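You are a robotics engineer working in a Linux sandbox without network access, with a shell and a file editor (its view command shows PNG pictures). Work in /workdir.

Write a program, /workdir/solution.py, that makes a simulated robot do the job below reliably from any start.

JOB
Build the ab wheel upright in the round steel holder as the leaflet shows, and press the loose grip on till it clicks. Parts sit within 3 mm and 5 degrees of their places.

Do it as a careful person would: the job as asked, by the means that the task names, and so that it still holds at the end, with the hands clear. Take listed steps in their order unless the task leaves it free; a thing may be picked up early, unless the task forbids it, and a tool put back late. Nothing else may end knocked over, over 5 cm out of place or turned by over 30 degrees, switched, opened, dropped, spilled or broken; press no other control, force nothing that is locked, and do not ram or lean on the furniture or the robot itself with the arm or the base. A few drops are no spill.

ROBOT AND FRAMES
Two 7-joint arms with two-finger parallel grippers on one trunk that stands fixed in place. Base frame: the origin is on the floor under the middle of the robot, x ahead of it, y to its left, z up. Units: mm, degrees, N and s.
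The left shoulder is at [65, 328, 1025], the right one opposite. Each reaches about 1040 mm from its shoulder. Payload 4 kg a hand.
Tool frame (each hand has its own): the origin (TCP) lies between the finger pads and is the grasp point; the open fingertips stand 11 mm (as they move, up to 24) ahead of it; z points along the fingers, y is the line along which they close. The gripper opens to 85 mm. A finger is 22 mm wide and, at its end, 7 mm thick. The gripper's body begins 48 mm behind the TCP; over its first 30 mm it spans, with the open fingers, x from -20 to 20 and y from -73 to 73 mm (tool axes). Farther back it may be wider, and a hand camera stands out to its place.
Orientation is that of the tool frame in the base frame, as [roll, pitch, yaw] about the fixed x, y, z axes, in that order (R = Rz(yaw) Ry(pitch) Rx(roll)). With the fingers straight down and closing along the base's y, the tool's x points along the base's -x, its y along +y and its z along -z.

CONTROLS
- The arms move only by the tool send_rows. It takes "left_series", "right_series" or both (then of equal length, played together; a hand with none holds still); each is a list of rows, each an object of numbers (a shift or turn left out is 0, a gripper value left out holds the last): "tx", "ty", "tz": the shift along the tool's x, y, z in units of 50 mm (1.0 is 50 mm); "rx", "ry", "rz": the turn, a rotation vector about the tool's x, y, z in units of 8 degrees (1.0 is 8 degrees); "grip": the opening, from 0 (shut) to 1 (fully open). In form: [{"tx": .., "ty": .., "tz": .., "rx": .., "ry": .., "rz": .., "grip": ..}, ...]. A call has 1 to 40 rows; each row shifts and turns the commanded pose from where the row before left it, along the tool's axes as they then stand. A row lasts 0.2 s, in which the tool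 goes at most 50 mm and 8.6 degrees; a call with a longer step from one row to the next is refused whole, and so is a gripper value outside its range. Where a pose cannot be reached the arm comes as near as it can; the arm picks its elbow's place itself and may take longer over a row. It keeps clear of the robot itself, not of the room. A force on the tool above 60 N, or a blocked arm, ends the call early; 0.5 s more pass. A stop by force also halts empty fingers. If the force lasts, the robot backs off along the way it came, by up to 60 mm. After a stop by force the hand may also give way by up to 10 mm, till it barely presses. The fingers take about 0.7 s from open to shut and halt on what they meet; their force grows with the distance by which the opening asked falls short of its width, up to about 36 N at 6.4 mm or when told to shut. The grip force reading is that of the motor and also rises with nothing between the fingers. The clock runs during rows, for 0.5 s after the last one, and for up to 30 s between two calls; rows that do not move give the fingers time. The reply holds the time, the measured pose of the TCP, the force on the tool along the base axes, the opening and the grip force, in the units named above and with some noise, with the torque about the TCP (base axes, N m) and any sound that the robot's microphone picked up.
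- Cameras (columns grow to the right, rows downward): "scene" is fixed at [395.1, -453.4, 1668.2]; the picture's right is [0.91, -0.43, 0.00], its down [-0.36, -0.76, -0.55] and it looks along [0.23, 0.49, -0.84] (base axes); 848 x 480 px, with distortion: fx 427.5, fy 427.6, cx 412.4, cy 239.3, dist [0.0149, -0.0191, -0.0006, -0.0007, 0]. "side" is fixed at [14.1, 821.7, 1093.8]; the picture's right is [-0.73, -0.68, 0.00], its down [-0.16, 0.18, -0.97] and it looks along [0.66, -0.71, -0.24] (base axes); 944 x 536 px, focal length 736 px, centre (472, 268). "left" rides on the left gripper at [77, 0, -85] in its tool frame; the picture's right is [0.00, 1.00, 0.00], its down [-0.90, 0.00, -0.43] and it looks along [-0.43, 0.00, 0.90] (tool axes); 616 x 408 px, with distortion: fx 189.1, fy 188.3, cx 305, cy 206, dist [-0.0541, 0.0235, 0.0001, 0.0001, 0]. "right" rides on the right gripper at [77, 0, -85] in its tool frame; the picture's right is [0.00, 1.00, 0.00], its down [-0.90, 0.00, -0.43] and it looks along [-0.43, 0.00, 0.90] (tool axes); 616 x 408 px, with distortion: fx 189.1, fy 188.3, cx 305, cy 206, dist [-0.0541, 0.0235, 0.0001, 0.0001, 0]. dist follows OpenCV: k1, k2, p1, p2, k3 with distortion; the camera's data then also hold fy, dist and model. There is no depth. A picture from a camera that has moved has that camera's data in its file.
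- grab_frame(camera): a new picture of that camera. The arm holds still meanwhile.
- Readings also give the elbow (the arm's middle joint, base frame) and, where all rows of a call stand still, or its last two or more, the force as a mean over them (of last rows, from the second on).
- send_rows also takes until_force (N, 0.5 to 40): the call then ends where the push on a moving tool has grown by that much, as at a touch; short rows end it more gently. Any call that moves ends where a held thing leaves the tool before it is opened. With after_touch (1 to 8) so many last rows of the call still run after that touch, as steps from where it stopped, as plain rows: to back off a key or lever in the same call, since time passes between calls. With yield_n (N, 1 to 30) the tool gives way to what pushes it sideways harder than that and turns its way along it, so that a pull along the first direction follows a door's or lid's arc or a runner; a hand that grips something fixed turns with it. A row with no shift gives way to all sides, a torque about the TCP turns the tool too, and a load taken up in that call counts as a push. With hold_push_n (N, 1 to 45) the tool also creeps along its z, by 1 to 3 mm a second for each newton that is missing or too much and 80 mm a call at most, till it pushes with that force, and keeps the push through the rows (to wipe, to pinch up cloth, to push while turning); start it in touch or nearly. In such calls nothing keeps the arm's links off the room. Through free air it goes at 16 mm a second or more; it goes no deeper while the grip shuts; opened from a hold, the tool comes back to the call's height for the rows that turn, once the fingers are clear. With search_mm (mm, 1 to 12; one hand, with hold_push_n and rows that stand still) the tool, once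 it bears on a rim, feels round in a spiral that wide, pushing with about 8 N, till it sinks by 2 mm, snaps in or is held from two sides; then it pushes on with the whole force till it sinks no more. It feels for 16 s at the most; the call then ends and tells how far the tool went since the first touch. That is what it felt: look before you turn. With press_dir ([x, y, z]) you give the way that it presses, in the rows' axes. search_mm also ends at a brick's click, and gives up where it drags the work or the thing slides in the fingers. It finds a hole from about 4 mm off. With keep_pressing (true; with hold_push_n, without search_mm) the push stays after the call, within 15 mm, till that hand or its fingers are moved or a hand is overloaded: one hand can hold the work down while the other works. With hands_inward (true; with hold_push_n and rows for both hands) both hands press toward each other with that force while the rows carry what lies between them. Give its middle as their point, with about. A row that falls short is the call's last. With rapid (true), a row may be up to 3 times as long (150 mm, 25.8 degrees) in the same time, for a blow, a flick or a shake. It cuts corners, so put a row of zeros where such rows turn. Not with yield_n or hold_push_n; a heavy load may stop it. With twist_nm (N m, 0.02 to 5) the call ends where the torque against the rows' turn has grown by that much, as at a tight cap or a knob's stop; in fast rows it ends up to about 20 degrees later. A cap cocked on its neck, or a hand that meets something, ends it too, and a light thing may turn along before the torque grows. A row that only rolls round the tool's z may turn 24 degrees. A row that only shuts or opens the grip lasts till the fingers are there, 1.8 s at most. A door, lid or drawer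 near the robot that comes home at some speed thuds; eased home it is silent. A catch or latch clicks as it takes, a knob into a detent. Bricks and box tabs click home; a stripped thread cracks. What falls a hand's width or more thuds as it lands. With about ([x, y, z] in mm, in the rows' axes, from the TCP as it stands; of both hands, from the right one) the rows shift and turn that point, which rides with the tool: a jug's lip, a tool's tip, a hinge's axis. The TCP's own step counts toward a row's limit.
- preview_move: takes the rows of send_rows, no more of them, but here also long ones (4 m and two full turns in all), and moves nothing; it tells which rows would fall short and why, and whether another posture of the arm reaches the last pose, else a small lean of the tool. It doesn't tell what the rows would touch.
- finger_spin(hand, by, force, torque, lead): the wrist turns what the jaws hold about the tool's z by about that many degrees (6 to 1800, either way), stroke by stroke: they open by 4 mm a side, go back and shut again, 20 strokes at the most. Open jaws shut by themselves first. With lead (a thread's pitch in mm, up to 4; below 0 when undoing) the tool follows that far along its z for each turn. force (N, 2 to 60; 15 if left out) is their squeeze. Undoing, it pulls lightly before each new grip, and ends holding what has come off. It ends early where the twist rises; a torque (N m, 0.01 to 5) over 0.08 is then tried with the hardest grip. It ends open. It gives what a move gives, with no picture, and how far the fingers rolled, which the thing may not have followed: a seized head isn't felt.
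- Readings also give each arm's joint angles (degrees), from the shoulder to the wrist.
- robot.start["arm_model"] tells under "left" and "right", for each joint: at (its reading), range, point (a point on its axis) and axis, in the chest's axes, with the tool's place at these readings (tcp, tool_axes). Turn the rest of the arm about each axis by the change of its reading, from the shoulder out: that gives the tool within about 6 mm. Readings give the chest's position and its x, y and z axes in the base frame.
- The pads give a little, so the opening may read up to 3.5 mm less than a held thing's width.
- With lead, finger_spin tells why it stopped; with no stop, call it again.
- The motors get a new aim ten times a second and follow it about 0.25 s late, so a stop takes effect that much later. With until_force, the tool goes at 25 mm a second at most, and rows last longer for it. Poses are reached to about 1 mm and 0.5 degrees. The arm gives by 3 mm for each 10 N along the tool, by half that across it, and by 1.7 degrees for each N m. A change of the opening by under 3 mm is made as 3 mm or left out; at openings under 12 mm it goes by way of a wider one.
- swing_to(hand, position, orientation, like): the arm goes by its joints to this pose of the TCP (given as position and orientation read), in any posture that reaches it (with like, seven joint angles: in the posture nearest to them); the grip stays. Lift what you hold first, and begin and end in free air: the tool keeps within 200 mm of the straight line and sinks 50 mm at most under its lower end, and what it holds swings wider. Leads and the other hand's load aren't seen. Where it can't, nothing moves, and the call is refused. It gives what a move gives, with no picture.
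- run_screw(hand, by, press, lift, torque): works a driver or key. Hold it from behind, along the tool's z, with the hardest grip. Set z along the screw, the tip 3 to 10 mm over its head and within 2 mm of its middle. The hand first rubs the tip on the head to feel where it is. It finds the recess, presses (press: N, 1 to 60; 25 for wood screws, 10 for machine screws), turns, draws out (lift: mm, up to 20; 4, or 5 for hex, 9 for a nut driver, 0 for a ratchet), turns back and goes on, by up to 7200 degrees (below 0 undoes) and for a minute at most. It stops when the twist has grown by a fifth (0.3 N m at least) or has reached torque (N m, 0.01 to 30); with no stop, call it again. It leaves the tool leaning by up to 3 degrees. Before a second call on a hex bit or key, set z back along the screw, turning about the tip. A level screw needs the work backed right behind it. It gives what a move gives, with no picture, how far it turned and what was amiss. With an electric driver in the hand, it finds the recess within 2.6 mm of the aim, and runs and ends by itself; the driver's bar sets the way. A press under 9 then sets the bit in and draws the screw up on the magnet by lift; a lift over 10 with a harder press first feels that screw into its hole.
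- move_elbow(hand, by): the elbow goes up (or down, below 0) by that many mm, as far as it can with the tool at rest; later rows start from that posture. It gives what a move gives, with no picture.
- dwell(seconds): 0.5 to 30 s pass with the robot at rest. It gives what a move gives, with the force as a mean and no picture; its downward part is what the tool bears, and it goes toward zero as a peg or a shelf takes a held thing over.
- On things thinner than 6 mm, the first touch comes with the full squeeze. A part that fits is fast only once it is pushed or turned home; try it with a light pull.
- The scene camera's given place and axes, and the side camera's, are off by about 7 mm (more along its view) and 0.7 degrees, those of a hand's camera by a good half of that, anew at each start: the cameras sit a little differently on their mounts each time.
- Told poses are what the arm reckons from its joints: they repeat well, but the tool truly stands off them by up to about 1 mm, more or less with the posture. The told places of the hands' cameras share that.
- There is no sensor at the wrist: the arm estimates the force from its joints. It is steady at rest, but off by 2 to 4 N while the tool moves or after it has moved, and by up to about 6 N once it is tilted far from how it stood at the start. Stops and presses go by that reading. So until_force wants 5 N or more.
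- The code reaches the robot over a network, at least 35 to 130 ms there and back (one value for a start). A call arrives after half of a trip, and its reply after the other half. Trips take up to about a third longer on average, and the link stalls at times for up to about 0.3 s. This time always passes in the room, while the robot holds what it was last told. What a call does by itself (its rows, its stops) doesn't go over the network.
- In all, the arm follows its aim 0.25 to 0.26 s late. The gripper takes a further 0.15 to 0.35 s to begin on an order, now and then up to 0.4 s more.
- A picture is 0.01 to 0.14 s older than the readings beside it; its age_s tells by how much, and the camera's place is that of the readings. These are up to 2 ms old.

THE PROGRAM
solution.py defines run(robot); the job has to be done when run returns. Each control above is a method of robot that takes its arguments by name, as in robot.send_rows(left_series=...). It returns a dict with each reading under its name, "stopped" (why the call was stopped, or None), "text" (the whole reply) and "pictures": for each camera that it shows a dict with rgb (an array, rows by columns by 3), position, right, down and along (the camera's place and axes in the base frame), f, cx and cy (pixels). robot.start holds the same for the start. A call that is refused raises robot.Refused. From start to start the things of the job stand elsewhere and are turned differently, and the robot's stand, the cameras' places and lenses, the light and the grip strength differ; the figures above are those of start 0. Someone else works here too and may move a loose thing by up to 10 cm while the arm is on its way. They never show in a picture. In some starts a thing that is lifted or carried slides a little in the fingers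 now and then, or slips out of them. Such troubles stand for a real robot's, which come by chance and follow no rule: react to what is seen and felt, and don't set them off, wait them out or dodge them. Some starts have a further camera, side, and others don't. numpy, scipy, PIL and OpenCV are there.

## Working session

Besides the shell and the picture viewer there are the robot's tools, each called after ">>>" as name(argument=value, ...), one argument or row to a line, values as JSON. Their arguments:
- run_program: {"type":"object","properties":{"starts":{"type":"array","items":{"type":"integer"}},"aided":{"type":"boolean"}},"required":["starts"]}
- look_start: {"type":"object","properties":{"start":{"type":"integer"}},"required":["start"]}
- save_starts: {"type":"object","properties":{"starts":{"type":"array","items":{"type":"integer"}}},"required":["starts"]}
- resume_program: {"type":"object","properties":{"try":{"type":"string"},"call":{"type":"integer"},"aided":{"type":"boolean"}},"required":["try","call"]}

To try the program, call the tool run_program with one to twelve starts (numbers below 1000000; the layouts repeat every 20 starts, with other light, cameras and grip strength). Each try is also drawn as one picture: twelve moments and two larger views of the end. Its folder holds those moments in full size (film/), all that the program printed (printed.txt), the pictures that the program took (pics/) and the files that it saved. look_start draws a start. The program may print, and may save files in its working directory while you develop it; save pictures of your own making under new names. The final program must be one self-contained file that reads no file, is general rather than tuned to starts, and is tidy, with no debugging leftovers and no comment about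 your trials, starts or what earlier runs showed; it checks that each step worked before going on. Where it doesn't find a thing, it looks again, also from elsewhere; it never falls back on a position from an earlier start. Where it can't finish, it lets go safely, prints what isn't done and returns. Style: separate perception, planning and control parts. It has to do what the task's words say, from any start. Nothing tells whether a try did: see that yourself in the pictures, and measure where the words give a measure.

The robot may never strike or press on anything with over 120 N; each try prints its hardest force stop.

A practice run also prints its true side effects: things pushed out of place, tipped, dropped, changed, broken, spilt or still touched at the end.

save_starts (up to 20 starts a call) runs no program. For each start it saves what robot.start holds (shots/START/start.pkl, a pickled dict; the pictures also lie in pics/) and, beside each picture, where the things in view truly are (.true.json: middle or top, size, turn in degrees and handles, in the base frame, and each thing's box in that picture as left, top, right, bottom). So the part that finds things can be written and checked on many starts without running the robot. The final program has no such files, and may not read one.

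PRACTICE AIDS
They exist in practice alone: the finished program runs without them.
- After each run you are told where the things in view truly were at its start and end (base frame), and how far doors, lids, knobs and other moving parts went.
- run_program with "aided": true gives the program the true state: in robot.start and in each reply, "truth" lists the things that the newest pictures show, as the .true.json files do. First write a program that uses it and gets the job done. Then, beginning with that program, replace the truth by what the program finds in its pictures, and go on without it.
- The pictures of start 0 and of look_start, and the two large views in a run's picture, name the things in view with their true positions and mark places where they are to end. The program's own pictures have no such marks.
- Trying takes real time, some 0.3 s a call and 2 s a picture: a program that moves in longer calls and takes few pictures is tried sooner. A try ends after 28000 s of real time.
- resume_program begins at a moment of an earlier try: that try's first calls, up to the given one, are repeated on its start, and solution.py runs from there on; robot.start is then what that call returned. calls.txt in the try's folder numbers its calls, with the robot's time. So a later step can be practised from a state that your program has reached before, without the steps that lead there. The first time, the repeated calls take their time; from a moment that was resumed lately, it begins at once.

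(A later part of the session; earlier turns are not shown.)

```bash
cd /workdir; ls; ls src dev runs; cat src/1_geometry.py
```

```text
dev
pics
runs
shots
solution.py
src
start0
tools_dump.py
v
dev:
cam0.py
e1.py
e2.py
e3.py
e4.py
lib0.py
mont.py
t1.py

runs:
002_start0
003_start0
004_start0
005_start0
006_start0

src:
1_geometry.py
2_perception.py
"""Builds the ab wheel in its holder: axle, collar, wheel, spacer, wheel, collar, loose grip.

All places are measured with the two hand cameras, by fitting the outlines of the round parts to
the pictures. One hand works, leaning so that the axle passes beside it and each part can be
lowered right down to its seat; the other hand watches. Units: mm, degrees, N.

The file has four parts: geometry, perception, planning and control.
"""
from dataclasses import dataclass, field

import cv2
import numpy as np
from scipy.optimize import least_squares
from scipy.spatial.transform import Rotation


# ==================================================================================================
# Geometry
# ==================================================================================================

X, Y, UP = np.eye(3)


def unit(v):
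    v = np.asarray(v, float)
    return v / np.maximum(np.linalg.norm(v, axis=-1, keepdims=True), 1e-9)


def turn(axis, degrees):
    return Rotation.from_rotvec(unit(axis) * np.radians(degrees)).as_matrix()


def angle_between(a, b):
    return float(np.degrees(np.arccos(np.clip(unit(a) @ unit(b), -1, 1))))


def wrapped(degrees, period=360.0):
    return (degrees + period / 2) % period - period / 2


def bearing(v):
    return float(np.degrees(np.arctan2(v[1], v[0])))


def level(heading):
    """The level unit vector that points toward a heading."""
    return turn(UP, heading) @ X


class Frame:
    """A place and a set of axes. `a @ b` takes a frame or points out of the coordinates of a."""

    def __init__(self, p=(0, 0, 0), axes=None):
        self.p = np.array(p, float)
        self.axes = np.eye(3) if axes is None else np.array(axes, float)

    def __matmul__(self, other):
        if isinstance(other, Frame):
            return Frame(self @ other.p, self.axes @ other.axes)
        return np.asarray(other, float) @ self.axes.T + self.p

    @property
    def z(self):
        return self.axes[:, 2]

    def inverse(self):
        return Frame(-self.p @ self.axes, self.axes.T)

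    def shifted(self, by):
        return Frame(self.p + by, self.axes)

    def pointed(self, direction):
        """The same frame, tipped the shortest way till its z has this direction."""
        tip = turn(np.cross(self.z, direction), angle_between(self.z, direction))
        return Frame(self.p, tip @ self.axes)

    def turn_to(self, other):
        """The rotation vector in degrees, in this frame's axes, that leads to the other's axes."""
        return Rotation.from_matrix(self.axes.T @ other.axes).as_rotvec(degrees=True)

    def toward(self, other, share):
        part = Rotation.from_rotvec(self.turn_to(other) * share, degrees=True).as_matrix()
        return Frame(self.p + (other.p - self.p) * share, self.axes @ part)


def small_motion(values):
    """The frame for three shifts and a rotation vector in degrees."""
    return Frame(values[:3], Rotation.from_rotvec(values[3:6], degrees=True).as_matrix())


@dataclass
class Solid:
    """A box, or a cylinder along z, about the origin of its frame."""
    frame: Frame
    half: np.ndarray
    round: bool = False

    def placed(self, frame):
        return Solid(frame @ self.frame, self.half, self.round)

    def grown(self, by):
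        return Solid(self.frame, self.half + by, self.round)

    def distance(self, points):
        """The distance of each point from the surface, below zero inside."""
        q = np.abs(self.frame.inverse() @ points)
        if self.round:
            q = np.stack([np.hypot(q[:, 0], q[:, 1]) - self.half[0], q[:, 2] - self.half[2]], 1)
        else:
            q = q - self.half

    def hides(self, eye, points):
        """Whether the solid lies between the eye and each of the points."""
        back = self.frame.inverse()
        start = back @ eye
        ray = back @ points - start
        ray[np.abs(ray) < 1e-9] = 1e-9
        a, b = (-self.half - start) / ray, (self.half - start) / ray
        enter, leave = np.minimum(a, b).max(1), np.maximum(a, b).min(1)
        if self.round:
            square = (ray[:, :2] ** 2).sum(1)
            middle = -(ray[:, :2] @ start[:2]) / square
            spread = middle ** 2 - (start[:2] @ start[:2] - self.half[0] ** 2) / square
            spread = np.sqrt(np.maximum(spread, 0))
            enter, leave = np.maximum(enter, middle - spread), np.minimum(leave, middle + spread)
        return np.maximum(enter, 0) < np.minimum(leave, 1)

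    def skin(self, spacing=8.0):
        """Points spread over the surface."""
        lines = [np.linspace(-h, h, int(np.ceil(2 * h / spacing)) + 1) for h in self.half]
        grid = np.stack(np.meshgrid(*lines), -1).reshape(-1, 3)
        grid = grid[(np.abs(grid) > self.half - 1e-6).any(1)]
        if self.round:
            grid[:, :2] = unit(grid[:, :2]) * np.abs(grid[:, :2]).max(1, keepdims=True)
        return self.frame @ grid


def cylinder(radius, low, high):
    return Solid(Frame((0, 0, (low + high) / 2)), np.array([radius, radius, (high - low) / 2]), True)


def box(xs, ys, zs):
    spans = np.array([xs, ys, zs], float)
    return Solid(Frame(spans.mean(1)), np.abs(spans[:, 1] - spans[:, 0]) / 2)


def link(start, end, width, thickness):
    """A bar between two (y, z) points, with its width along x."""
    start, end = np.array([0.0, *start]), np.array([0.0, *end])
    half = np.array([width, thickness, np.linalg.norm(end - start) + thickness]) / 2
    return Solid(Frame((start + end) / 2).pointed(end - start), half)


# --- the hand, in its tool frame

FULL_OPENING = 85.0
FINGER_WIDTH = 22.0
CAMERA_PLACE = np.array([77.0, 0.0, -85.0])


def fingertip_reach(opening):
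    """How far the fingertips stand ahead of the TCP; they swing on 57 mm links."""
    return 24.0 - 57.0 + np.sqrt(57.0 ** 2 - (opening / 2 - 6.0) ** 2)


def hand_solids(opening, with_camera=True):
    tip, pad = fingertip_reach(opening), opening / 2
    solids = [box((-20, 20), (-42, 42), (-100, -47)), cylinder(38, -165, -98),
              cylinder(46, -310, -165), box((-57, -30), (-21, 21), (-122, -82))]
    if with_camera:
        solids += [Solid(Frame((83, 0, -98), turn(Y, -25.5)), np.array([14.0, 21.0, 14.0])),
                   box((38, 75), (-12, 12), (-126, -106)), box((38, 92), (-48, 48), (-185, -132))]
    for s in (-1, 1):
        solids += [box((-11, 11), (s * pad, s * (pad + 7)), (tip - 38, tip)),
                   box((-8, 8), (s * (pad + 7), s * (pad + 13)), (tip - 38, tip - 7)),
                   link((s * 13, -74), (s * (pad + 7), tip - 43), 36, 12),
                   link((s * (pad + 8), tip - 42), (s * (pad + 26), tip - 45), 30, 13),
                   link((s * (61 + 0.08 * opening), -63 - 0.25 * opening),
                        (s * (pad + 26), tip - 46), 36, 12)]
    return solids


def leaning(heading, lean):
    """Tool axes with the fingers leaning from straight down toward a heading, camera ahead."""
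    return turn(UP, heading) @ turn(X, 180) @ turn(Y, lean)


# --- the things of the job; each one's frame lies in the middle of its foot, with z along its axis

# A tint is a mix of the colour channels that is high on a surface and drops at its edges.
RED, YELLOW, BLUE = (1, -1, 0), (0.5, 0.5, -1), (-1, 0, 1)
WHITE, BLACK = (0.33, 0.33, 0.33), (-0.33, -0.33, -0.33)
STEEL = (-1.5, 0, 1.5)


@dataclass(frozen=True)
class Rim:
    """The outer or inner edge of a flat face that looks along +z."""
    radius: float
    height: float
    tint: tuple
    inner: bool = False


@dataclass(frozen=True)
class Outline:
    """The silhouette of a cylinder: its two sides, and those of its ends that are named."""
    radius: float
    low: float
    high: float
    tint: tuple
    ends: tuple = ("low", "high")


@dataclass(eq=False)
class Kind:
    name: str
    height: float
    solids: list
    edges: list
    marks: list = field(default_factory=list)    # (radius, height, colour) seen on the top face

    @property
    def radius(self):
        return max(solid.half[0] for solid in self.solids)

    def solids_at(self, frame):
        return [solid.placed(frame) for solid in self.solids]


HOLDER = Kind("holder", 62, [cylinder(66, 0, 12), cylinder(24, 12, 62)],
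              [Outline(66, 0, 12, STEEL)], [(55, 12, "grey")])
AXLE = Kind("axle", 243, [cylinder(16, 0, 95), cylinder(21, 95, 101), cylinder(9.5, 101, 243)],
            [Outline(16, 0, 95, BLUE, ("low",)), Outline(21, 95, 101, BLACK)])
GRIP = Kind("loose grip", 101, [cylinder(21, 0, 6), cylinder(16, 6, 101)],
            [Outline(16, 6, 101, BLUE, ("high",)), Outline(21, 0, 6, BLACK)])
COLLAR = Kind("collar", 14, [cylinder(18, 0, 14)],
              [Rim(18, 14, WHITE), Rim(10, 14, WHITE, True)], [(14, 14, "white")])
SPACER = Kind("spacer", 14, [cylinder(24, 0, 14)],
              [Rim(24, 14, YELLOW), Rim(10, 14, YELLOW, True)], [(17, 14, "yellow")])
WHEEL = Kind("wheel", 26, [cylinder(78, 0, 26)],
             [Rim(69, 26, RED), Rim(10, 26, RED, True)], [(65.5, 26, "red"), (15, 26, "red")])

TABLE_HEIGHT = 760.0      # only a first guess: heights are measured
TRAY_FLOOR = 4.0          # above the table
HOLDER_FLOOR = 14.0       # the bottom of the holder's bore, above its foot
FLANGE_TOP = 101.0        # where the stack begins, above the axle's foot
SPOKE_ANGLE = 60.0
SPOKE_WIDTH = 10.0
```

```bash
cd /workdir; cat src/2_perception.py; cat dev/t1.py
```

```text
# ==================================================================================================
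# Perception
# ==================================================================================================

class View:
    """A picture from a hand's camera, with the place that it was taken from."""

    def __init__(self, picture, mount, in_the_way=()):
        axes = np.array([picture["right"], picture["down"], picture["along"]], float).T
        self.told = Frame(picture["position"], Rotation.from_matrix(axes).as_matrix())
        self.frame = self.told @ mount
        self.focal = np.array([picture["f"], picture.get("fy", picture["f"])], float)
        self.centre = np.array([picture["cx"], picture["cy"]], float)
        self.distortion = np.array(picture.get("dist", np.zeros(5)), float)
        image = np.asarray(picture["rgb"], np.float32)[..., :3]
        self.image = image * np.float32(180.0 / max(np.percentile(image.mean(2), 90), 20.0))
        self.in_the_way = list(in_the_way)

    def project(self, points, frame=None):
        q = (frame or self.frame).inverse() @ points
        depth = np.maximum(q[..., 2], 1e-3)
        x, y = np.clip(q[..., 0] / depth, -4, 4), np.clip(q[..., 1] / depth, -4, 4)
        k1, k2, p1, p2, k3 = self.distortion
        r2 = x * x + y * y
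        gain = 1 + r2 * (k1 + r2 * (k2 + r2 * k3))
        bent = np.stack([x * gain + 2 * p1 * x * y + p2 * (r2 + 2 * x * x),
                         y * gain + 2 * p2 * x * y + p1 * (r2 + 2 * y * y)], -1)
        return bent * self.focal + self.centre

    def point_at(self, pixel, height):
        """The point at this height that a pixel shows."""
        bent = (np.asarray(pixel, float) - self.centre) / self.focal
        straight = cv2.undistortPoints(bent.reshape(1, 1, 2), np.eye(3), self.distortion).ravel()
        ray = self.frame.axes @ np.append(straight, 1.0)
        return self.frame.p + ray * (height - self.frame.p[2]) / min(ray[2], -1e-3)

    def colours(self, pixels):
        """The colours at a two-dimensional array of pixels."""
        return cv2.remap(self.image, pixels.astype(np.float32), None, cv2.INTER_LINEAR)

    def shows(self, points, solids=()):
        """Which points are in the picture and hidden neither by a hand nor by these solids."""
        pixels = self.project(points)
        seen = ((pixels > 3) & (pixels < np.array(self.image.shape[1::-1]) - 4)).all(1)
        for solid in [*self.in_the_way, *solids]:
            seen[seen] = ~solid.hides(self.frame.p, points[seen])
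        return seen


def has_colour(rgb, name):
    r, g, b = np.moveaxis(rgb / (rgb.max(-1, keepdims=True) + 15), -1, 0)
    if name == "red":
        return (r - np.maximum(g, b) > 0.3) & (np.abs(g - b) < 0.25)
    if name == "yellow":
        return (g - b > 0.33) & (r - g < 0.4) & (r > 0.9 * g)
    if name == "blue":
        return (b - r > 0.33) & (b - g > 0.2)
    plain = np.abs(r - b) < 0.28
    return plain & (rgb.mean(-1) > (110 if name == "white" else 35))


def circle(radius, height, count):
    """Points on a circle about z, and the outward direction at each."""
    angles = (np.arange(count) + 0.5) * 2 * np.pi / count
    outward = np.stack([np.cos(angles), np.sin(angles), np.zeros(count)], 1)
    return outward * radius + UP * height, outward


def edge_samples(edge, eye):
    """Points on an edge as it is seen from the eye, each with its tangent and the way off the thing."""
    count = int(np.clip(2.5 * edge.radius, 28, 96))
    if isinstance(edge, Rim):
        points, outward = circle(edge.radius, edge.height, count)
        if eye[2] > edge.height:
            yield points, np.cross(UP, outward), -outward if edge.inner else outward
        return
    for end in edge.ends:
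        height, way = (edge.low, -1) if end == "low" else (edge.high, 1)
        points, outward = circle(edge.radius, height, count)
        wall_seen = ((eye - points) * outward).sum(1) > 0
        on = wall_seen != ((eye[2] - height) * way > 0)
        yield points[on], np.cross(UP, outward[on]), outward[on] + way * UP
    distance = np.hypot(eye[0], eye[1])
    heights = np.arange(edge.low + 6, edge.high - 5.9, 3.5)
    if distance > edge.radius * 1.05 and len(heights) > 1:
        for side in (-1, 1):
            outward = level(bearing(eye) + side * np.degrees(np.arccos(edge.radius / distance)))
            points = outward * edge.radius + heights[:, None] * UP
            yield points, np.tile(UP, (len(points), 1)), np.tile(outward, (len(points), 1))


@dataclass
class Matches:
    """Points on a thing's edges, and where one picture shows each along the edge's normal."""
    view: View
    local: np.ndarray
    normals: np.ndarray
    pixels: np.ndarray
    contrast: np.ndarray

    def misses(self, frame, camera=None):
        return ((self.view.project(frame @ self.local, camera) - self.pixels) * self.normals).sum(1)


def match_edges(view, kind, frame, reach, others=()):
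    """Looks up to `reach` pixels to either side of the expected edges; None if too few are in view."""
    eye = frame.inverse() @ view.frame.p
    groups = [(*group, np.tile(edge.tint, (len(group[0]), 1)))
              for edge in kind.edges for group in edge_samples(edge, eye)]
    if not groups:
        return None
    local, tangents, ways, tints = (np.concatenate(column) for column in zip(*groups))
    solids = [s.grown(-0.6) for s in kind.solids_at(frame)] + [s.grown(-0.6) for s in others]
    seen = view.shows(frame @ local, solids)
    if seen.sum() < 10:
        return None
    local, tangents, ways, tints = local[seen], tangents[seen], ways[seen], tints[seen]

    pixels = view.project(frame @ local)
    along = unit(view.project(frame @ (local + 0.1 * tangents)) - pixels)
    normals = along[:, ::-1] * (1, -1)
    off = view.project(frame @ (local + 0.1 * ways)) - pixels
    normals *= np.where((off * normals).sum(1) < 0, -1, 1)[:, None]

    steps = np.arange(-reach - 1.5, reach + 1.6, 0.5)
    lines = pixels[:, None] + steps[:, None] * normals[:, None]
    colours = sum(view.colours(lines + k * along[:, None]) for k in (-0.8, 0, 0.8)) / 3
    levels = np.einsum("nsc,nc->ns", colours, tints)
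    drop = levels[:, :-4] - levels[:, 4:]
    before, here, after, steps = drop[:, :-2], drop[:, 1:-1], drop[:, 2:], steps[3:-3]
    peaks = np.where((here >= before) & (here > after), np.maximum(here, 0), 0)
    best = np.arange(len(local)), (peaks * np.exp(-0.5 * (steps / reach) ** 2)).argmax(1)
    bend = np.minimum(before[best] - 2 * here[best] + after[best], -1e-6)
    offsets = steps[best[1]] + np.clip(0.25 * (before[best] - after[best]) / bend, -0.25, 0.25)
    return Matches(view, local, normals, pixels + offsets[:, None] * normals, peaks[best])


@dataclass
class Fit:
    frame: Frame
    support: float    # the share of the expected edge that was found, in the poorest picture


def fit_pose(kind, guess, views, spread, axes=None, reach=6.0, others=(), slack=0.4):
    """Moves a thing from a guess till its edges lie on those in the pictures.

    spread: how far it may be from the guess, as shifts along and turns about `axes`.
    slack: how far each camera but the first may be from its told place, one figure or one a view.
    """
    pivot = Frame(guess @ (UP * kind.height / 2), axes)
    attached = pivot.inverse() @ guess
    slack = np.broadcast_to(slack, len(views))
    spread = np.concatenate([spread, np.repeat(slack[1:], 3)])

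    def pose(values):
        return pivot @ small_motion(values) @ attached

    def misses(values, matched):
        shifts = np.concatenate([np.zeros(3), values[6:]]).reshape(-1, 3)
        frame = pose(values)
        return [m.misses(frame.shifted(shift)) for m, shift in zip(matched, shifts) if m]

    values, matched = np.zeros(len(spread)), []
    for width in (reach, reach, (reach + 2) / 2, 2.0, 2.0):
        shifts = np.concatenate([np.zeros(3), values[6:]]).reshape(-1, 3)
        matched = [match_edges(view, kind, pose(values).shifted(shift), width, others)
                   for view, shift in zip(views, shifts)]
        if not any(matched):
            return Fit(guess, 0.0)
        trust = np.concatenate([np.minimum(m.contrast / 25, 1) * 250 / max(len(m.local), 60)
                                for m in matched if m])
        miss = np.concatenate(misses(values, matched))
        slopes = np.stack([np.concatenate(misses(values + 0.01 * step, matched)) - miss
                           for step in np.eye(len(values))], 1) / 0.01
        change = np.zeros(len(values))
        for scale in np.geomspace(width, max(width / 6, 0.4), 5):
            weights = trust / (1 + ((miss + slopes @ change) / scale) ** 2) ** 2
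            change = -np.linalg.solve((slopes.T * weights) @ slopes + np.diag(spread ** -2.0),
                                      slopes.T @ (weights * miss) + values / spread ** 2)
        values = values + change
    shares = [np.mean((np.abs(miss) < 0.9) & (m.contrast > 8))
              for miss, m in zip(misses(values, matched), filter(None, matched))]
    return Fit(pose(values), float(min(shares)))


def colour_share(view, kind, frame, others=()):
    """The share of the thing's marked surface that has its colour in the picture."""
    hits = []
    for radius, height, colour in kind.marks:
        points = frame @ circle(radius, height, 24)[0]
        points = points[view.shows(points, [s.grown(-0.6) for s in (*kind.solids_at(frame), *others)])]
        if len(points):
            hits += list(has_colour(view.colours(view.project(points)[None]), colour)[0])
    return float(np.mean(hits)) if hits else float(not kind.marks)


def spoke_heading(view, frame):
    """Turns a wheel's frame about its axis till x runs along a spoke."""
    rings = [circle(radius, WHEEL.height - 2, 180) for radius in range(28, 58, 4)]
    points, outward = (np.concatenate(column) for column in zip(*rings))
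    seen = view.shows(frame @ points)
    redness = view.colours(view.project(frame @ points)[None])[0] @ RED
    phases = np.arctan2(outward[:, 1], outward[:, 0]) * 360 / SPOKE_ANGLE
    redness = np.maximum(redness - np.percentile(redness[seen], 70), 0) if seen.any() else redness
    wave = (redness * seen * np.exp(1j * phases)).sum()
    return frame @ Frame(axes=turn(UP, np.degrees(np.angle(wave)) * SPOKE_ANGLE / 360))


def flat_candidates(view, kind, floor, count=6):
    """Places where the picture, laid flat at the height of the thing's face, shows its rims."""
    rims = [e if isinstance(e, Rim) else Rim(e.radius, e.high, e.tint) for e in kind.edges]
    cell, half = 2.0, 260
    steps = np.arange(-half, half + 1) * cell
    ground = np.stack(np.meshgrid(steps, steps, [0.0], indexing="ij"), -1)[:, :, 0]
    ground = ground + (*view.frame.p[:2], floor + rims[0].height)
    flat = cv2.GaussianBlur(view.colours(view.project(ground)), (0, 0), 0.8)
    score = np.zeros(flat.shape[:2], np.float32)
    for rim in rims:
        slope_x, slope_y = np.gradient(flat @ np.float32(rim.tint))
        for point, outward in zip(*circle(rim.radius / cell, 0, 24)):
            drop = (slope_x * outward[0] + slope_y * outward[1]) * (1 if rim.inner else -1)
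            shift = np.float32([[1, 0, -point[1]], [0, 1, -point[0]]])
            score += cv2.warpAffine(np.tanh(drop / 6).astype(np.float32), shift, score.shape) * rim.radius
    peaks = np.argwhere((score == cv2.dilate(score, np.ones((11, 11)))) & (score > 0))
    peaks = peaks[np.argsort(-score[peaks[:, 0], peaks[:, 1]])[:count]]
    return [Frame((*ground[i, j, :2], floor)) for i, j in peaks]


def foam_candidates(view, kind, floor):
    """Standing and lying poses in which the thing's foam would cover a blue patch of the picture."""
    foam, flange = kind.edges
    middle = (foam.low + foam.high) / 2
    corners = np.concatenate([circle(foam.radius, h, 16)[0] for h in (foam.low, foam.high)])
    flange_points = circle(flange.radius - 2, (flange.low + flange.high) / 2, 12)[0]
    blue = has_colour(view.image, "blue").astype(np.uint8)
    count, labels, stats, centres = cv2.connectedComponentsWithStats(blue)
    poses = [(UP, middle)] + [(level(heading), flange.radius) for heading in range(0, 360, 8)]
    found = []
    for label in range(1, count):
        if stats[label, cv2.CC_STAT_AREA] < 100:
            continue
        patch, rated = labels == label, []
        for axis, height in poses:
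            frame = Frame(view.point_at(centres[label], floor + height) - middle * axis).pointed(axis)
            cover = np.zeros(blue.shape, np.uint8)
            pixels = np.clip(view.project(frame @ corners), -2000, 2000)
            cv2.fillConvexPoly(cover, cv2.convexHull(np.round(pixels).astype(np.int32)), 1)
            shared = np.count_nonzero(cover[patch])
            overlap = shared / (np.count_nonzero(cover) + stats[label, cv2.CC_STAT_AREA] - shared)
            dark = np.mean(view.colours(view.project(frame @ flange_points)[None]).max(-1) < 70)
            rated.append((overlap + 0.3 * dark, overlap, frame))
        best = [rated[0]] + sorted(rated[1:], key=lambda r: -r[0])[:3]
        found += [frame for _, overlap, frame in best if overlap > 0.4]
    return found


RESTING = np.array([15, 15, 3, 3, 3, 3.0])    # how far a thing at rest may be from a first guess


def detect(view, kind, floor, others=()):
    """All the things of a kind that a picture shows on the table, the clearest first."""
    guesses = (foam_candidates if kind in (AXLE, GRIP) else flat_candidates)(view, kind, floor)
    fits = [fit_pose(kind, guess, [view], RESTING, reach=4.0, others=others) for guess in guesses]
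    found = []
    for fit in sorted(fits, key=lambda f: -f.support):
        middle = UP * kind.height / 2
        if (fit.support > 0.55 and colour_share(view, kind, fit.frame, others) > 0.7
                and all(np.linalg.norm(fit.frame @ middle - f.frame @ middle) > 30 for f in found)):
            found.append(fit)
    return found
import sys,json,glob,pickle,time
exec(open('src/1_geometry.py').read()+open('src/2_perception.py').read())
np.set_printoptions(precision=1,suppress=True)
NAMES={'steel axle holder':HOLDER,'ab wheel axle':AXLE,'collar':COLLAR,'spoked wheel':WHEEL,'spacer':SPACER,'loose foam grip':GRIP}
def tool_of(r,h): return Frame(r[h+'_position'],Rotation.from_euler('xyz',r[h+'_orientation'],degrees=True).as_matrix())
if __name__=='__main__':
  for s in sys.argv[1:]:
    st=pickle.load(open(f'shots/{s}/start.pkl','rb'))
    T={}
    for f in glob.glob(f'shots/{s}/pics/*.true.json'):
        for t in json.load(open(f))['things']:
            if t['name'] in NAMES: T[(t['name'],tuple(t['centre']))]=t
    for h in ('left','right'):
        way=[x.placed(tool_of(st,h)).grown(1.5) for x in hand_solids(85,False)]
        v=View(st['pictures'][h],Frame(),way); out=[]; t0=time.time()
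        for name,k in NAMES.items():
            for f in detect(v,k,760 if k is HOLDER else 764):
                c=f.frame@(UP*k.height/2)
                d=min([np.linalg.norm(c-t['centre']) for t in T.values() if t['name']==name])
                out.append(f"{k.name[:3]}:{f.support:.2f}/{d:.0f}"+('!!'+str(c.round()) if d>15 else ''))
        print(s,h[0],f'{time.time()-t0:.1f}s',' '.join(out))
```

```bash
cd /workdir; cat dev/lib0.py; cat dev/e3.py; cat dev/e4.py; cat dev/cam0.py dev/mont.py
```

```text
import numpy as np, pickle, time
from scipy.spatial.transform import Rotation as Rot

def pose(r, h):
    return np.array(r[h+'_position'],float), Rot.from_euler('xyz', r[h+'_orientation'], degrees=True).as_matrix()
def rot(axis, deg):
    a=np.array(axis,float); return Rot.from_rotvec(a/np.linalg.norm(a)*np.radians(deg)).as_matrix()
DOWN=np.diag([-1.,1,-1])
def down(yaw=0,tilt=0):
    return rot([0,0,1],yaw)@DOWN@rot([0,1,0],tilt)
def rows_to(p0,R0,p1,R1,step=40,turn=8,grip=None):
    rv=Rot.from_matrix(R0.T@R1).as_rotvec()
    n=max(1,int(np.ceil(max(np.linalg.norm(p1-p0)/step,np.degrees(np.linalg.norm(rv))/turn))))
    rows=[];R=R0
    for i in range(n):
        d=R.T@(p1-p0)/n/50; w=np.degrees(rv)/n/8
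        row=dict(tx=d[0],ty=d[1],tz=d[2],rx=w[0],ry=w[1],rz=w[2])
        row={k:float(v) for k,v in row.items()}
        if grip is not None: row['grip']=grip
        rows.append(row); R=R@Rot.from_rotvec(rv/n).as_matrix()
    return rows
class Bot:
    def __init__(s,robot):
        s.r=robot; s.last=robot.start; s.log=[]
    def pose(s,h): return pose(s.last,h)
    def call(s,name,**kw):
        t=time.time(); r=getattr(s.r,name)(**kw)
        if 'left_position' in r: s.last=r
        return r
    def move(s,h,p,R=None,step=40,turn=8,grip=None,**kw):
        p0,R0=s.pose(h); R=R0 if R is None else R
        rows=rows_to(p0,R0,np.array(p,float),R,step,turn,grip)
        for i in range(0,len(rows),40):
            r=s.call('send_rows',**{h+'_series':rows[i:i+40]},**kw)
            if r['stopped']: break
        return r
    def grip(s,h,g):
        return s.call('send_rows',**{h+'_series':[dict(grip=g)]})
    def snap(s,cam,tag=''):
        r=s.call('grab_frame',camera=cam)
        s.log.append(dict(tag=tag,cam=cam,pic=r['pictures'][cam],r={k:v for k,v in s.last.items() if k!='pictures'},truth=r.get('truth')))
        return r['pictures'][cam]
    def save(s,name='log.pkl'):
        pickle.dump(s.log,open(name,'wb'))
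    def show(s,h,tag=''):
        r=s.last
        print(tag,'t',r['t'],h,r[h+'_position'],r[h+'_orientation'],'F',r[h+'_contact_force'],'T',r[h+'_torque'],'w',r[h+'_width'],'gf',r[h+'_grasp_force'],'stop',r['stopped'])
def things(r,name):
    tr=r['truth']; tr=tr['things'] if isinstance(tr,dict) else tr
    return sorted([t for t in tr if t['name']==name],key=lambda t:-t['centre'][1])

def eul(R): return [float(a) for a in Rot.from_matrix(R).as_euler('xyz',degrees=True)]
def tool(heading,theta):
    """fingers lean theta from straight down toward heading; camera on the upper side"""
    return rot([0,0,1],heading+180)@DOWN@rot([0,1,0],theta)
class Kin:
    def __init__(s,start,h):
        m=start['arm_model'][h]; s.q0=np.array(m['at']); s.rng=np.array(m['range'])
        C=np.array(start['chest axes']).T; c=np.array(start['chest position'])
        s.pt=np.array(m['point'])@C.T+c; a=np.array(m['axis'])@C.T; s.ax=a/np.linalg.norm(a,axis=1)[:,None]
        s.p=C@np.array(m['tcp'])+c; s.R=Rot.from_matrix(C@np.array(m['tool_axes']).T).as_matrix()
    def fk(s,q):
        Rs=Rot.from_rotvec(s.ax*np.radians(q-s.q0)[:,None]).as_matrix()
        R=np.eye(3);t=np.zeros(3);P=[];A=[]
        for i in range(7):
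            P.append(R@s.pt[i]+t);A.append(R@s.ax[i])
            t=t+R@(s.pt[i]-Rs[i]@s.pt[i]);R=R@Rs[i]
        return R@s.p+t,R@s.R,np.array(P),np.array(A)
    def ik(s,p,R,q,it=60,rest=None):
        q=np.array(q,float); lo,hi=s.rng[:,0]+1,s.rng[:,1]-1
        for k in range(it):
            pp,RR,P,A=s.fk(q)
            e=np.r_[p-pp,300*Rot.from_matrix(R@RR.T).as_rotvec()]
            J=np.vstack([np.cross(A,pp-P).T,300*A.T])*np.pi/180
            Ji=J.T@np.linalg.inv(J@J.T+0.05*np.eye(6))
            u=(q-s.rng.mean(1))/(np.diff(s.rng)[:,0]/2)
            g=-20*u**5 if rest is None else 0.2*(rest-q)
            dq=Ji@e+(np.eye(7)-Ji@J)@g*(k<it-8)
            dq*=min(1,15/np.abs(dq).max()); q=np.clip(q+dq,lo,hi)
        return q,np.linalg.norm(e),np.min(np.minimum(q-s.rng[:,0],s.rng[:,1]-q))
def canon(h,p):
    sg=1 if h=='left' else -1
    hd=np.degrees(np.arctan2(p[1]-328*sg,p[0]-65))
    return np.array([-hd*sg,20,0,90,0,60,0.])
def swing(b,h,p,R,q0=None):
    K=Kin(b.r.start,h); p=np.array(p,float)
    q,e,m=K.ik(p,R,canon(h,p) if q0 is None else q0)
    r=b.call('swing_to',hand=h,position=[float(a) for a in p],orientation=eul(R),like=[float(a) for a in q])
    print('swing',h,q.round(),round(e,1),round(m),'->',r[h+'_joint angles'],r['t'],r['stopped'],r[h+'_position'],r[h+'_orientation'])
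    return r
def tipz(w): return 24-57.15*(1-np.sqrt(1-(-0.103+w/2/57.15)**2))
def tr(b,name,near=None):
    r=b.call('grab_frame',camera='scene'); T=things(r,name)
    for t in T: print('   truth',t['name'],t['centre'],t['yaw'],t['tilt'],t['foot_top_z'])
    return T
def snapt(b,cam,tag,names):
    b.snap(cam,tag)
    for t in b.log[-1]['truth']:
        if t['name'] in names: print('   truth',tag,t['name'],t['centre'],t['yaw'],t['tilt'],t['foot_top_z'])
UP=np.array([0,0,1.])
def hv(h): return np.array([np.cos(np.radians(h)),np.sin(np.radians(h)),0])
def ring(b,h,c,D,name,hd0,hd1,H,seat):
    R=tool(hd0,45); corner=np.array([-11,0,tipz(D)])
    p=np.array([c[0],c[1],764+2.5])-R@corner
    g=R.T@(np.array([c[0],c[1],764])-p)
    b.move(h,[p[0],p[1],1080]); b.move(h,p+[0,0,120],R,grip=(D+18)/85); b.show(h,'over')
    b.move(h,p+[0,0,50],R); b.snap(h,name+'_hover')
    b.move(h,p,R,step=12); b.show(h,'at'); 
    b.grip(h,0); b.show(h,'shut'); snapt(b,h,name+'_held',[name])
    b.move(h,[p[0],p[1],1080],step=25); b.show(h,'up')
    R1=tool(hd1,45)
    b.move(h,np.array([H[0],H[1],1060])-R1@g,R1,step=30); b.show(h,'above')
    b.move(h,np.array([H[0],H[1],1025])-R1@g,R1,step=10); snapt(b,h,name+'_above',[name,'ab wheel axle'])
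    b.move(h,np.array([H[0],H[1],998])-R1@g,R1,step=2,until_force=6); b.show(h,'engaged'); snapt(b,h,name+'_eng',[name,'ab wheel axle'])
    b.move(h,np.array([H[0],H[1],seat+4])-R1@g,R1,step=5,until_force=8); b.show(h,'seat'); snapt(b,h,name+'_seat',[name,'ab wheel axle'])
    b.grip(h,(D+14)/85)
    p,R=b.pose(h); b.move(h,p-R[:,2]*70,step=15); b.show(h,'back');  p,R=b.pose(h); b.move(h,[p[0],p[1],1080])
    snapt(b,h,name+'_done',[name,'ab wheel axle'])
def wheel(b,h,c,hd0,hd1,H,seat):
    name='spoked wheel'
    R=tool(hd0,30); corner=np.array([-11,0,tipz(10)])
    p=np.array([c[0],c[1],790-18])-43.5*hv(hd0)-R@corner
    g=R.T@(np.array([c[0],c[1],764])-p)
    b.move(h,[p[0],p[1],1080]); b.move(h,p+[0,0,120],R,grip=20/85); b.show(h,'over')
    b.move(h,p-R[:,2]*50,R); b.snap(h,name+'_hover')
    b.move(h,p,R,step=5,until_force=8); b.show(h,'at'); 
    b.grip(h,0); b.show(h,'shut'); snapt(b,h,name+'_held',[name])
    b.move(h,[p[0],p[1],1080],step=20); b.show(h,'up'); snapt(b,h,name+'_up',[name])
    R1=tool(hd1,30)
    b.move(h,np.array([H[0],H[1],1060])-R1@g,R1,step=30); b.show(h,'above')
    b.move(h,np.array([H[0],H[1],1025])-R1@g,R1,step=10); snapt(b,h,name+'_above',[name,'ab wheel axle'])
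    b.move(h,np.array([H[0],H[1],990])-R1@g,R1,step=2,until_force=6); b.show(h,'engaged'); snapt(b,h,name+'_eng',[name,'ab wheel axle'])
    b.move(h,np.array([H[0],H[1],seat+2])-R1@g,R1,step=5,until_force=8); b.show(h,'seat'); snapt(b,h,name+'_seat',[name,'ab wheel axle'])
    b.grip(h,20/85)
    p,R=b.pose(h); b.move(h,p-R[:,2]*70,step=15); b.show(h,'back');  p,R=b.pose(h); b.move(h,[p[0],p[1],1080])
    snapt(b,h,name+'_done',[name,'ab wheel axle'])
def run(robot):
    b=Bot(robot); st=robot.start
    H=things(st,'steel axle holder')[0]['centre']
    W=things(st,'spoked wheel'); C=things(st,'collar'); S=things(st,'spacer')[0]; G=things(st,'loose foam grip')[0]; A=things(st,'ab wheel axle')[0]
    swing(b,'right',[480,-280,1100],tool(0,25)); b.snap('right','survey')
    swing(b,'left',[480,280,1100],tool(0,25)); b.snap('left','survey')
    h='left'; a=np.array(A['centre'])+[0,0,0.5]
    R=tool(-90,-20); p=a-R@[0,0,12]
    b.move(h,p+[0,0,100],R,grip=40/85); b.show(h,'over'); b.snap(h,'axle_hover')
    b.move(h,p,R,step=10); b.show(h,'at')
    b.grip(h,0); b.show(h,'shut'); snapt(b,h,'axle_held',['ab wheel axle'])
    b.move(h,p+[0,0,250],step=20); b.show(h,'up')
    R1=tool(-70,70)
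    def at(z): return np.array([H[0],H[1],z+121.5])-R1@[0,0,12]
    b.move(h,at(900),R1,step=25,turn=6); b.show(h,'above')
    b.move(h,at(835),R1,step=15); b.show(h,'above'); snapt(b,h,'axle_above',['ab wheel axle'])
    b.move('right',[H[0]-110,H[1]-90,900],tool(35,50)); b.show('right','obs'); b.snap('right','axle_obs')
    b.move(h,at(760),R1,step=2.5,until_force=8); b.show(h,'in'); snapt(b,h,'axle_in',['ab wheel axle','steel axle holder'])
    b.grip(h,0.6); snapt(b,'right','axle_free',['ab wheel axle','steel axle holder'])
    p,R=b.pose(h); b.move(h,p-R[:,2]*70,step=15); p,R=b.pose(h); b.move(h,[p[0],p[1],1080])
    b.move('right',[480,-280,1100],tool(0,25))
    ring(b,'left',C[0]['centre'],36,'collar',-60,-65,H,873)
    wheel(b,'left',W[0]['centre'],-30,-65,H,887)
    ring(b,'left',S['centre'],48,'spacer',-70,-65,H,913)
    b.move('left',[480,330,1100],tool(0,25))
    b.save()
def ring(b,h,c,D,name,hd0,hd1,H,seat):
    R=tool(hd0,45); corner=np.array([-11,0,tipz(D)])
    p=np.array([c[0],c[1],764+2.5])-R@corner
    g=R.T@(np.array([c[0],c[1],764])-p)
    b.move(h,[p[0],p[1],1080]); b.move(h,p+[0,0,120],R,grip=(D+18)/85); b.show(h,'over')
    b.move(h,p+[0,0,50],R); b.snap(h,name+'_hover')
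    b.move(h,p,R,step=12); b.show(h,'at'); 
    b.grip(h,0); b.show(h,'shut'); snapt(b,h,name+'_held',[name])
    b.move(h,[p[0],p[1],1080],step=25); b.show(h,'up')
    R1=tool(hd1,45)
    b.move(h,np.array([H[0],H[1],1060])-R1@g,R1,step=30); b.show(h,'above')
    b.move(h,np.array([H[0],H[1],1025])-R1@g,R1,step=10); snapt(b,h,name+'_above',[name,'ab wheel axle'])
    b.move(h,np.array([H[0],H[1],998])-R1@g,R1,step=2,until_force=6); b.show(h,'engaged'); snapt(b,h,name+'_eng',[name,'ab wheel axle'])
    b.move(h,np.array([H[0],H[1],seat+4])-R1@g,R1,step=5,until_force=8); b.show(h,'seat'); snapt(b,h,name+'_seat',[name,'ab wheel axle'])
    b.grip(h,(D+14)/85)
    p,R=b.pose(h); b.move(h,p-R[:,2]*70,step=15); b.show(h,'back');  p,R=b.pose(h); b.move(h,[p[0],p[1],1080])
    snapt(b,h,name+'_done',[name,'ab wheel axle'])
def wheel(b,h,c,hd0,hd1,H,seat):
    name='spoked wheel'
    R=tool(hd0,30); corner=np.array([-11,0,tipz(10)])
    p=np.array([c[0],c[1],790-18])-43.5*hv(hd0)-R@corner
    g=R.T@(np.array([c[0],c[1],764])-p)
    b.move(h,[p[0],p[1],1080]); b.move(h,p+[0,0,120],R,grip=20/85); b.show(h,'over')
    b.move(h,p-R[:,2]*50,R); b.snap(h,name+'_hover')
    b.move(h,p,R,step=5,until_force=8); b.show(h,'at'); 
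    b.grip(h,0); b.show(h,'shut'); snapt(b,h,name+'_held',[name])
    b.move(h,[p[0],p[1],1080],step=20); b.show(h,'up'); snapt(b,h,name+'_up',[name])
    R1=tool(hd1,30)
    b.move(h,np.array([H[0],H[1],1060])-R1@g,R1,step=30); b.show(h,'above')
    b.move(h,np.array([H[0],H[1],1025])-R1@g,R1,step=10); snapt(b,h,name+'_above',[name,'ab wheel axle'])
    b.move(h,np.array([H[0],H[1],990])-R1@g,R1,step=2,until_force=6); b.show(h,'engaged'); snapt(b,h,name+'_eng',[name,'ab wheel axle'])
    b.move(h,np.array([H[0],H[1],seat+2])-R1@g,R1,step=5,until_force=8); b.show(h,'seat'); snapt(b,h,name+'_seat',[name,'ab wheel axle'])
    b.grip(h,20/85)
    p,R=b.pose(h); b.move(h,p-R[:,2]*70,step=15); b.show(h,'back');  p,R=b.pose(h); b.move(h,[p[0],p[1],1080])
    snapt(b,h,name+'_done',[name,'ab wheel axle'])

def run(robot):
    b=Bot(robot); st=robot.start
    print(list(st))
    H=[584,102]; 
    wheel(b,'right',[533,-116],30,65,H,929)
    ring(b,'right',[571,-253],36,'collar',105,65,H,955)
    h='right'; name='loose foam grip'; c=[491,-253]
    R=tool(30,45); p=np.array([c[0],c[1],764+62])-R@[0,0,12]; g=R.T@(np.array([c[0],c[1],764])-p)
    b.move(h,[p[0],p[1],1080]); b.move(h,p-R[:,2]*90,R,grip=60/85); b.show(h,'over'); b.snap(h,'grip_hover')
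    b.move(h,p,R,step=10); b.show(h,'at'); b.grip(h,0); b.show(h,'shut'); snapt(b,h,'grip_held',[name])
    b.move(h,[p[0],p[1],1120],step=20); b.show(h,'up'); snapt(b,h,name+'_up',[name])
    R1=tool(65,45)
    def at(z): return np.array([H[0],H[1],z])-R1@g
    b.move(h,at(1060),R1,step=30); b.show(h,'above')
    print('target',at(1027))
    for i in range(4):
        b.move(h,at(1027),R1,step=10); b.show(h,'above')
    for i in range(3):
        b.call('send_rows',right_series=[{}]); b.show(h,'zero')
    for i in range(4):
        b.call('send_rows',right_series=[dict(ty=0.3/50)]); b.show(h,'0.3')
    for i in range(2):
        b.move(h,at(1027),R1,step=10); b.show(h,'above')
    snapt(b,h,name+'_above',[name,'ab wheel axle'])
    b.move('left',[H[0]-50,H[1]+130,1030],tool(-65,55)); b.snap('left','grip_obs')
    r=b.move(h,at(960),R1,step=2,until_force=6); b.show(h,'engaged'); print(r['text'][:200]); snapt(b,'left',name+'_eng',[name,'ab wheel axle'])
    for k in range(9):
        p,R=b.pose(h)
        r=b.move(h,p-[0,0,1.5],R1,step=0.5); b.show(h,'press'); print([l for l in r['text'].split('\n') if not l.startswith(('left','right','chest','t:'))], [k for k in r if not k.startswith(('left','right'))])
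        if r[h+'_contact_force'][2]>35: break
    snapt(b,'left',name+'_pressed',[name,'ab wheel axle'])
    b.grip(h,60/85)
    p,R=b.pose(h); b.move(h,p-R[:,2]*90,step=15); b.show(h,'back')
    snapt(b,'left',name+'_done',[name,'ab wheel axle'])
    b.save()
import numpy as np, cv2, pickle
from PIL import Image, ImageDraw
def proj(pic,P):
    P=np.asarray(P,float); d=P-np.array(pic['position'])
    z=d@np.array(pic['along']); x=d@np.array(pic['right'])/z; y=d@np.array(pic['down'])/z
    k=pic.get('dist',np.zeros(5)); r2=x*x+y*y; g=1+k[0]*r2+k[1]*r2**2+k[4]*r2**3
    xd=x*g+2*k[2]*x*y+k[3]*(r2+2*x*x); yd=y*g+k[2]*(r2+2*y*y)+2*k[3]*x*y
    return np.stack([pic['f']*xd+pic['cx'],pic.get('fy',pic['f'])*yd+pic['cy']],-1)
def rect(pic,c,u=(0,1,0),v=(1,0,0),half=(90,90),res=0.25,grid=10):
    a=np.arange(-half[0],half[0],res); b=np.arange(-half[1],half[1],res)
    A,B=np.meshgrid(a,b); P=np.array(c,float)+A[...,None]*np.array(u)+B[...,None]*np.array(v)
    uv=proj(pic,P).astype(np.float32)
    im=cv2.remap(pic['rgb'],uv[...,0],uv[...,1],cv2.INTER_CUBIC)
    if grid:
        for gx in np.arange(-(half[0]//grid)*grid,half[0],grid):
            for gy in np.arange(-(half[1]//grid)*grid,half[1],grid):
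                cv2.circle(im,(int((gx+half[0])/res),int((gy+half[1])/res)),2 if (gx==0 and gy==0) else 1,(0,255,0),-1)
    return im
import sys,numpy as np
from PIL import Image
def mont(ims,cols,out,scale=1):
    ims=[np.asarray(i) for i in ims]
    h=max(i.shape[0] for i in ims); w=max(i.shape[1] for i in ims)
    rows=-(-len(ims)//cols); M=np.zeros((rows*h,cols*w,3),np.uint8)
    for k,i in enumerate(ims):
        M[k//cols*h:k//cols*h+i.shape[0],k%cols*w:k%cols*w+i.shape[1]]=i[...,:3]
    im=Image.fromarray(M)
    if scale!=1: im=im.resize((int(M.shape[1]*scale),int(M.shape[0]*scale)),Image.LANCZOS)
    im.save(out)
if __name__=='__main__':
    mont([Image.open(f).convert('RGB') for f in sys.argv[4:]],int(sys.argv[2]),sys.argv[1],float(sys.argv[3]))
```

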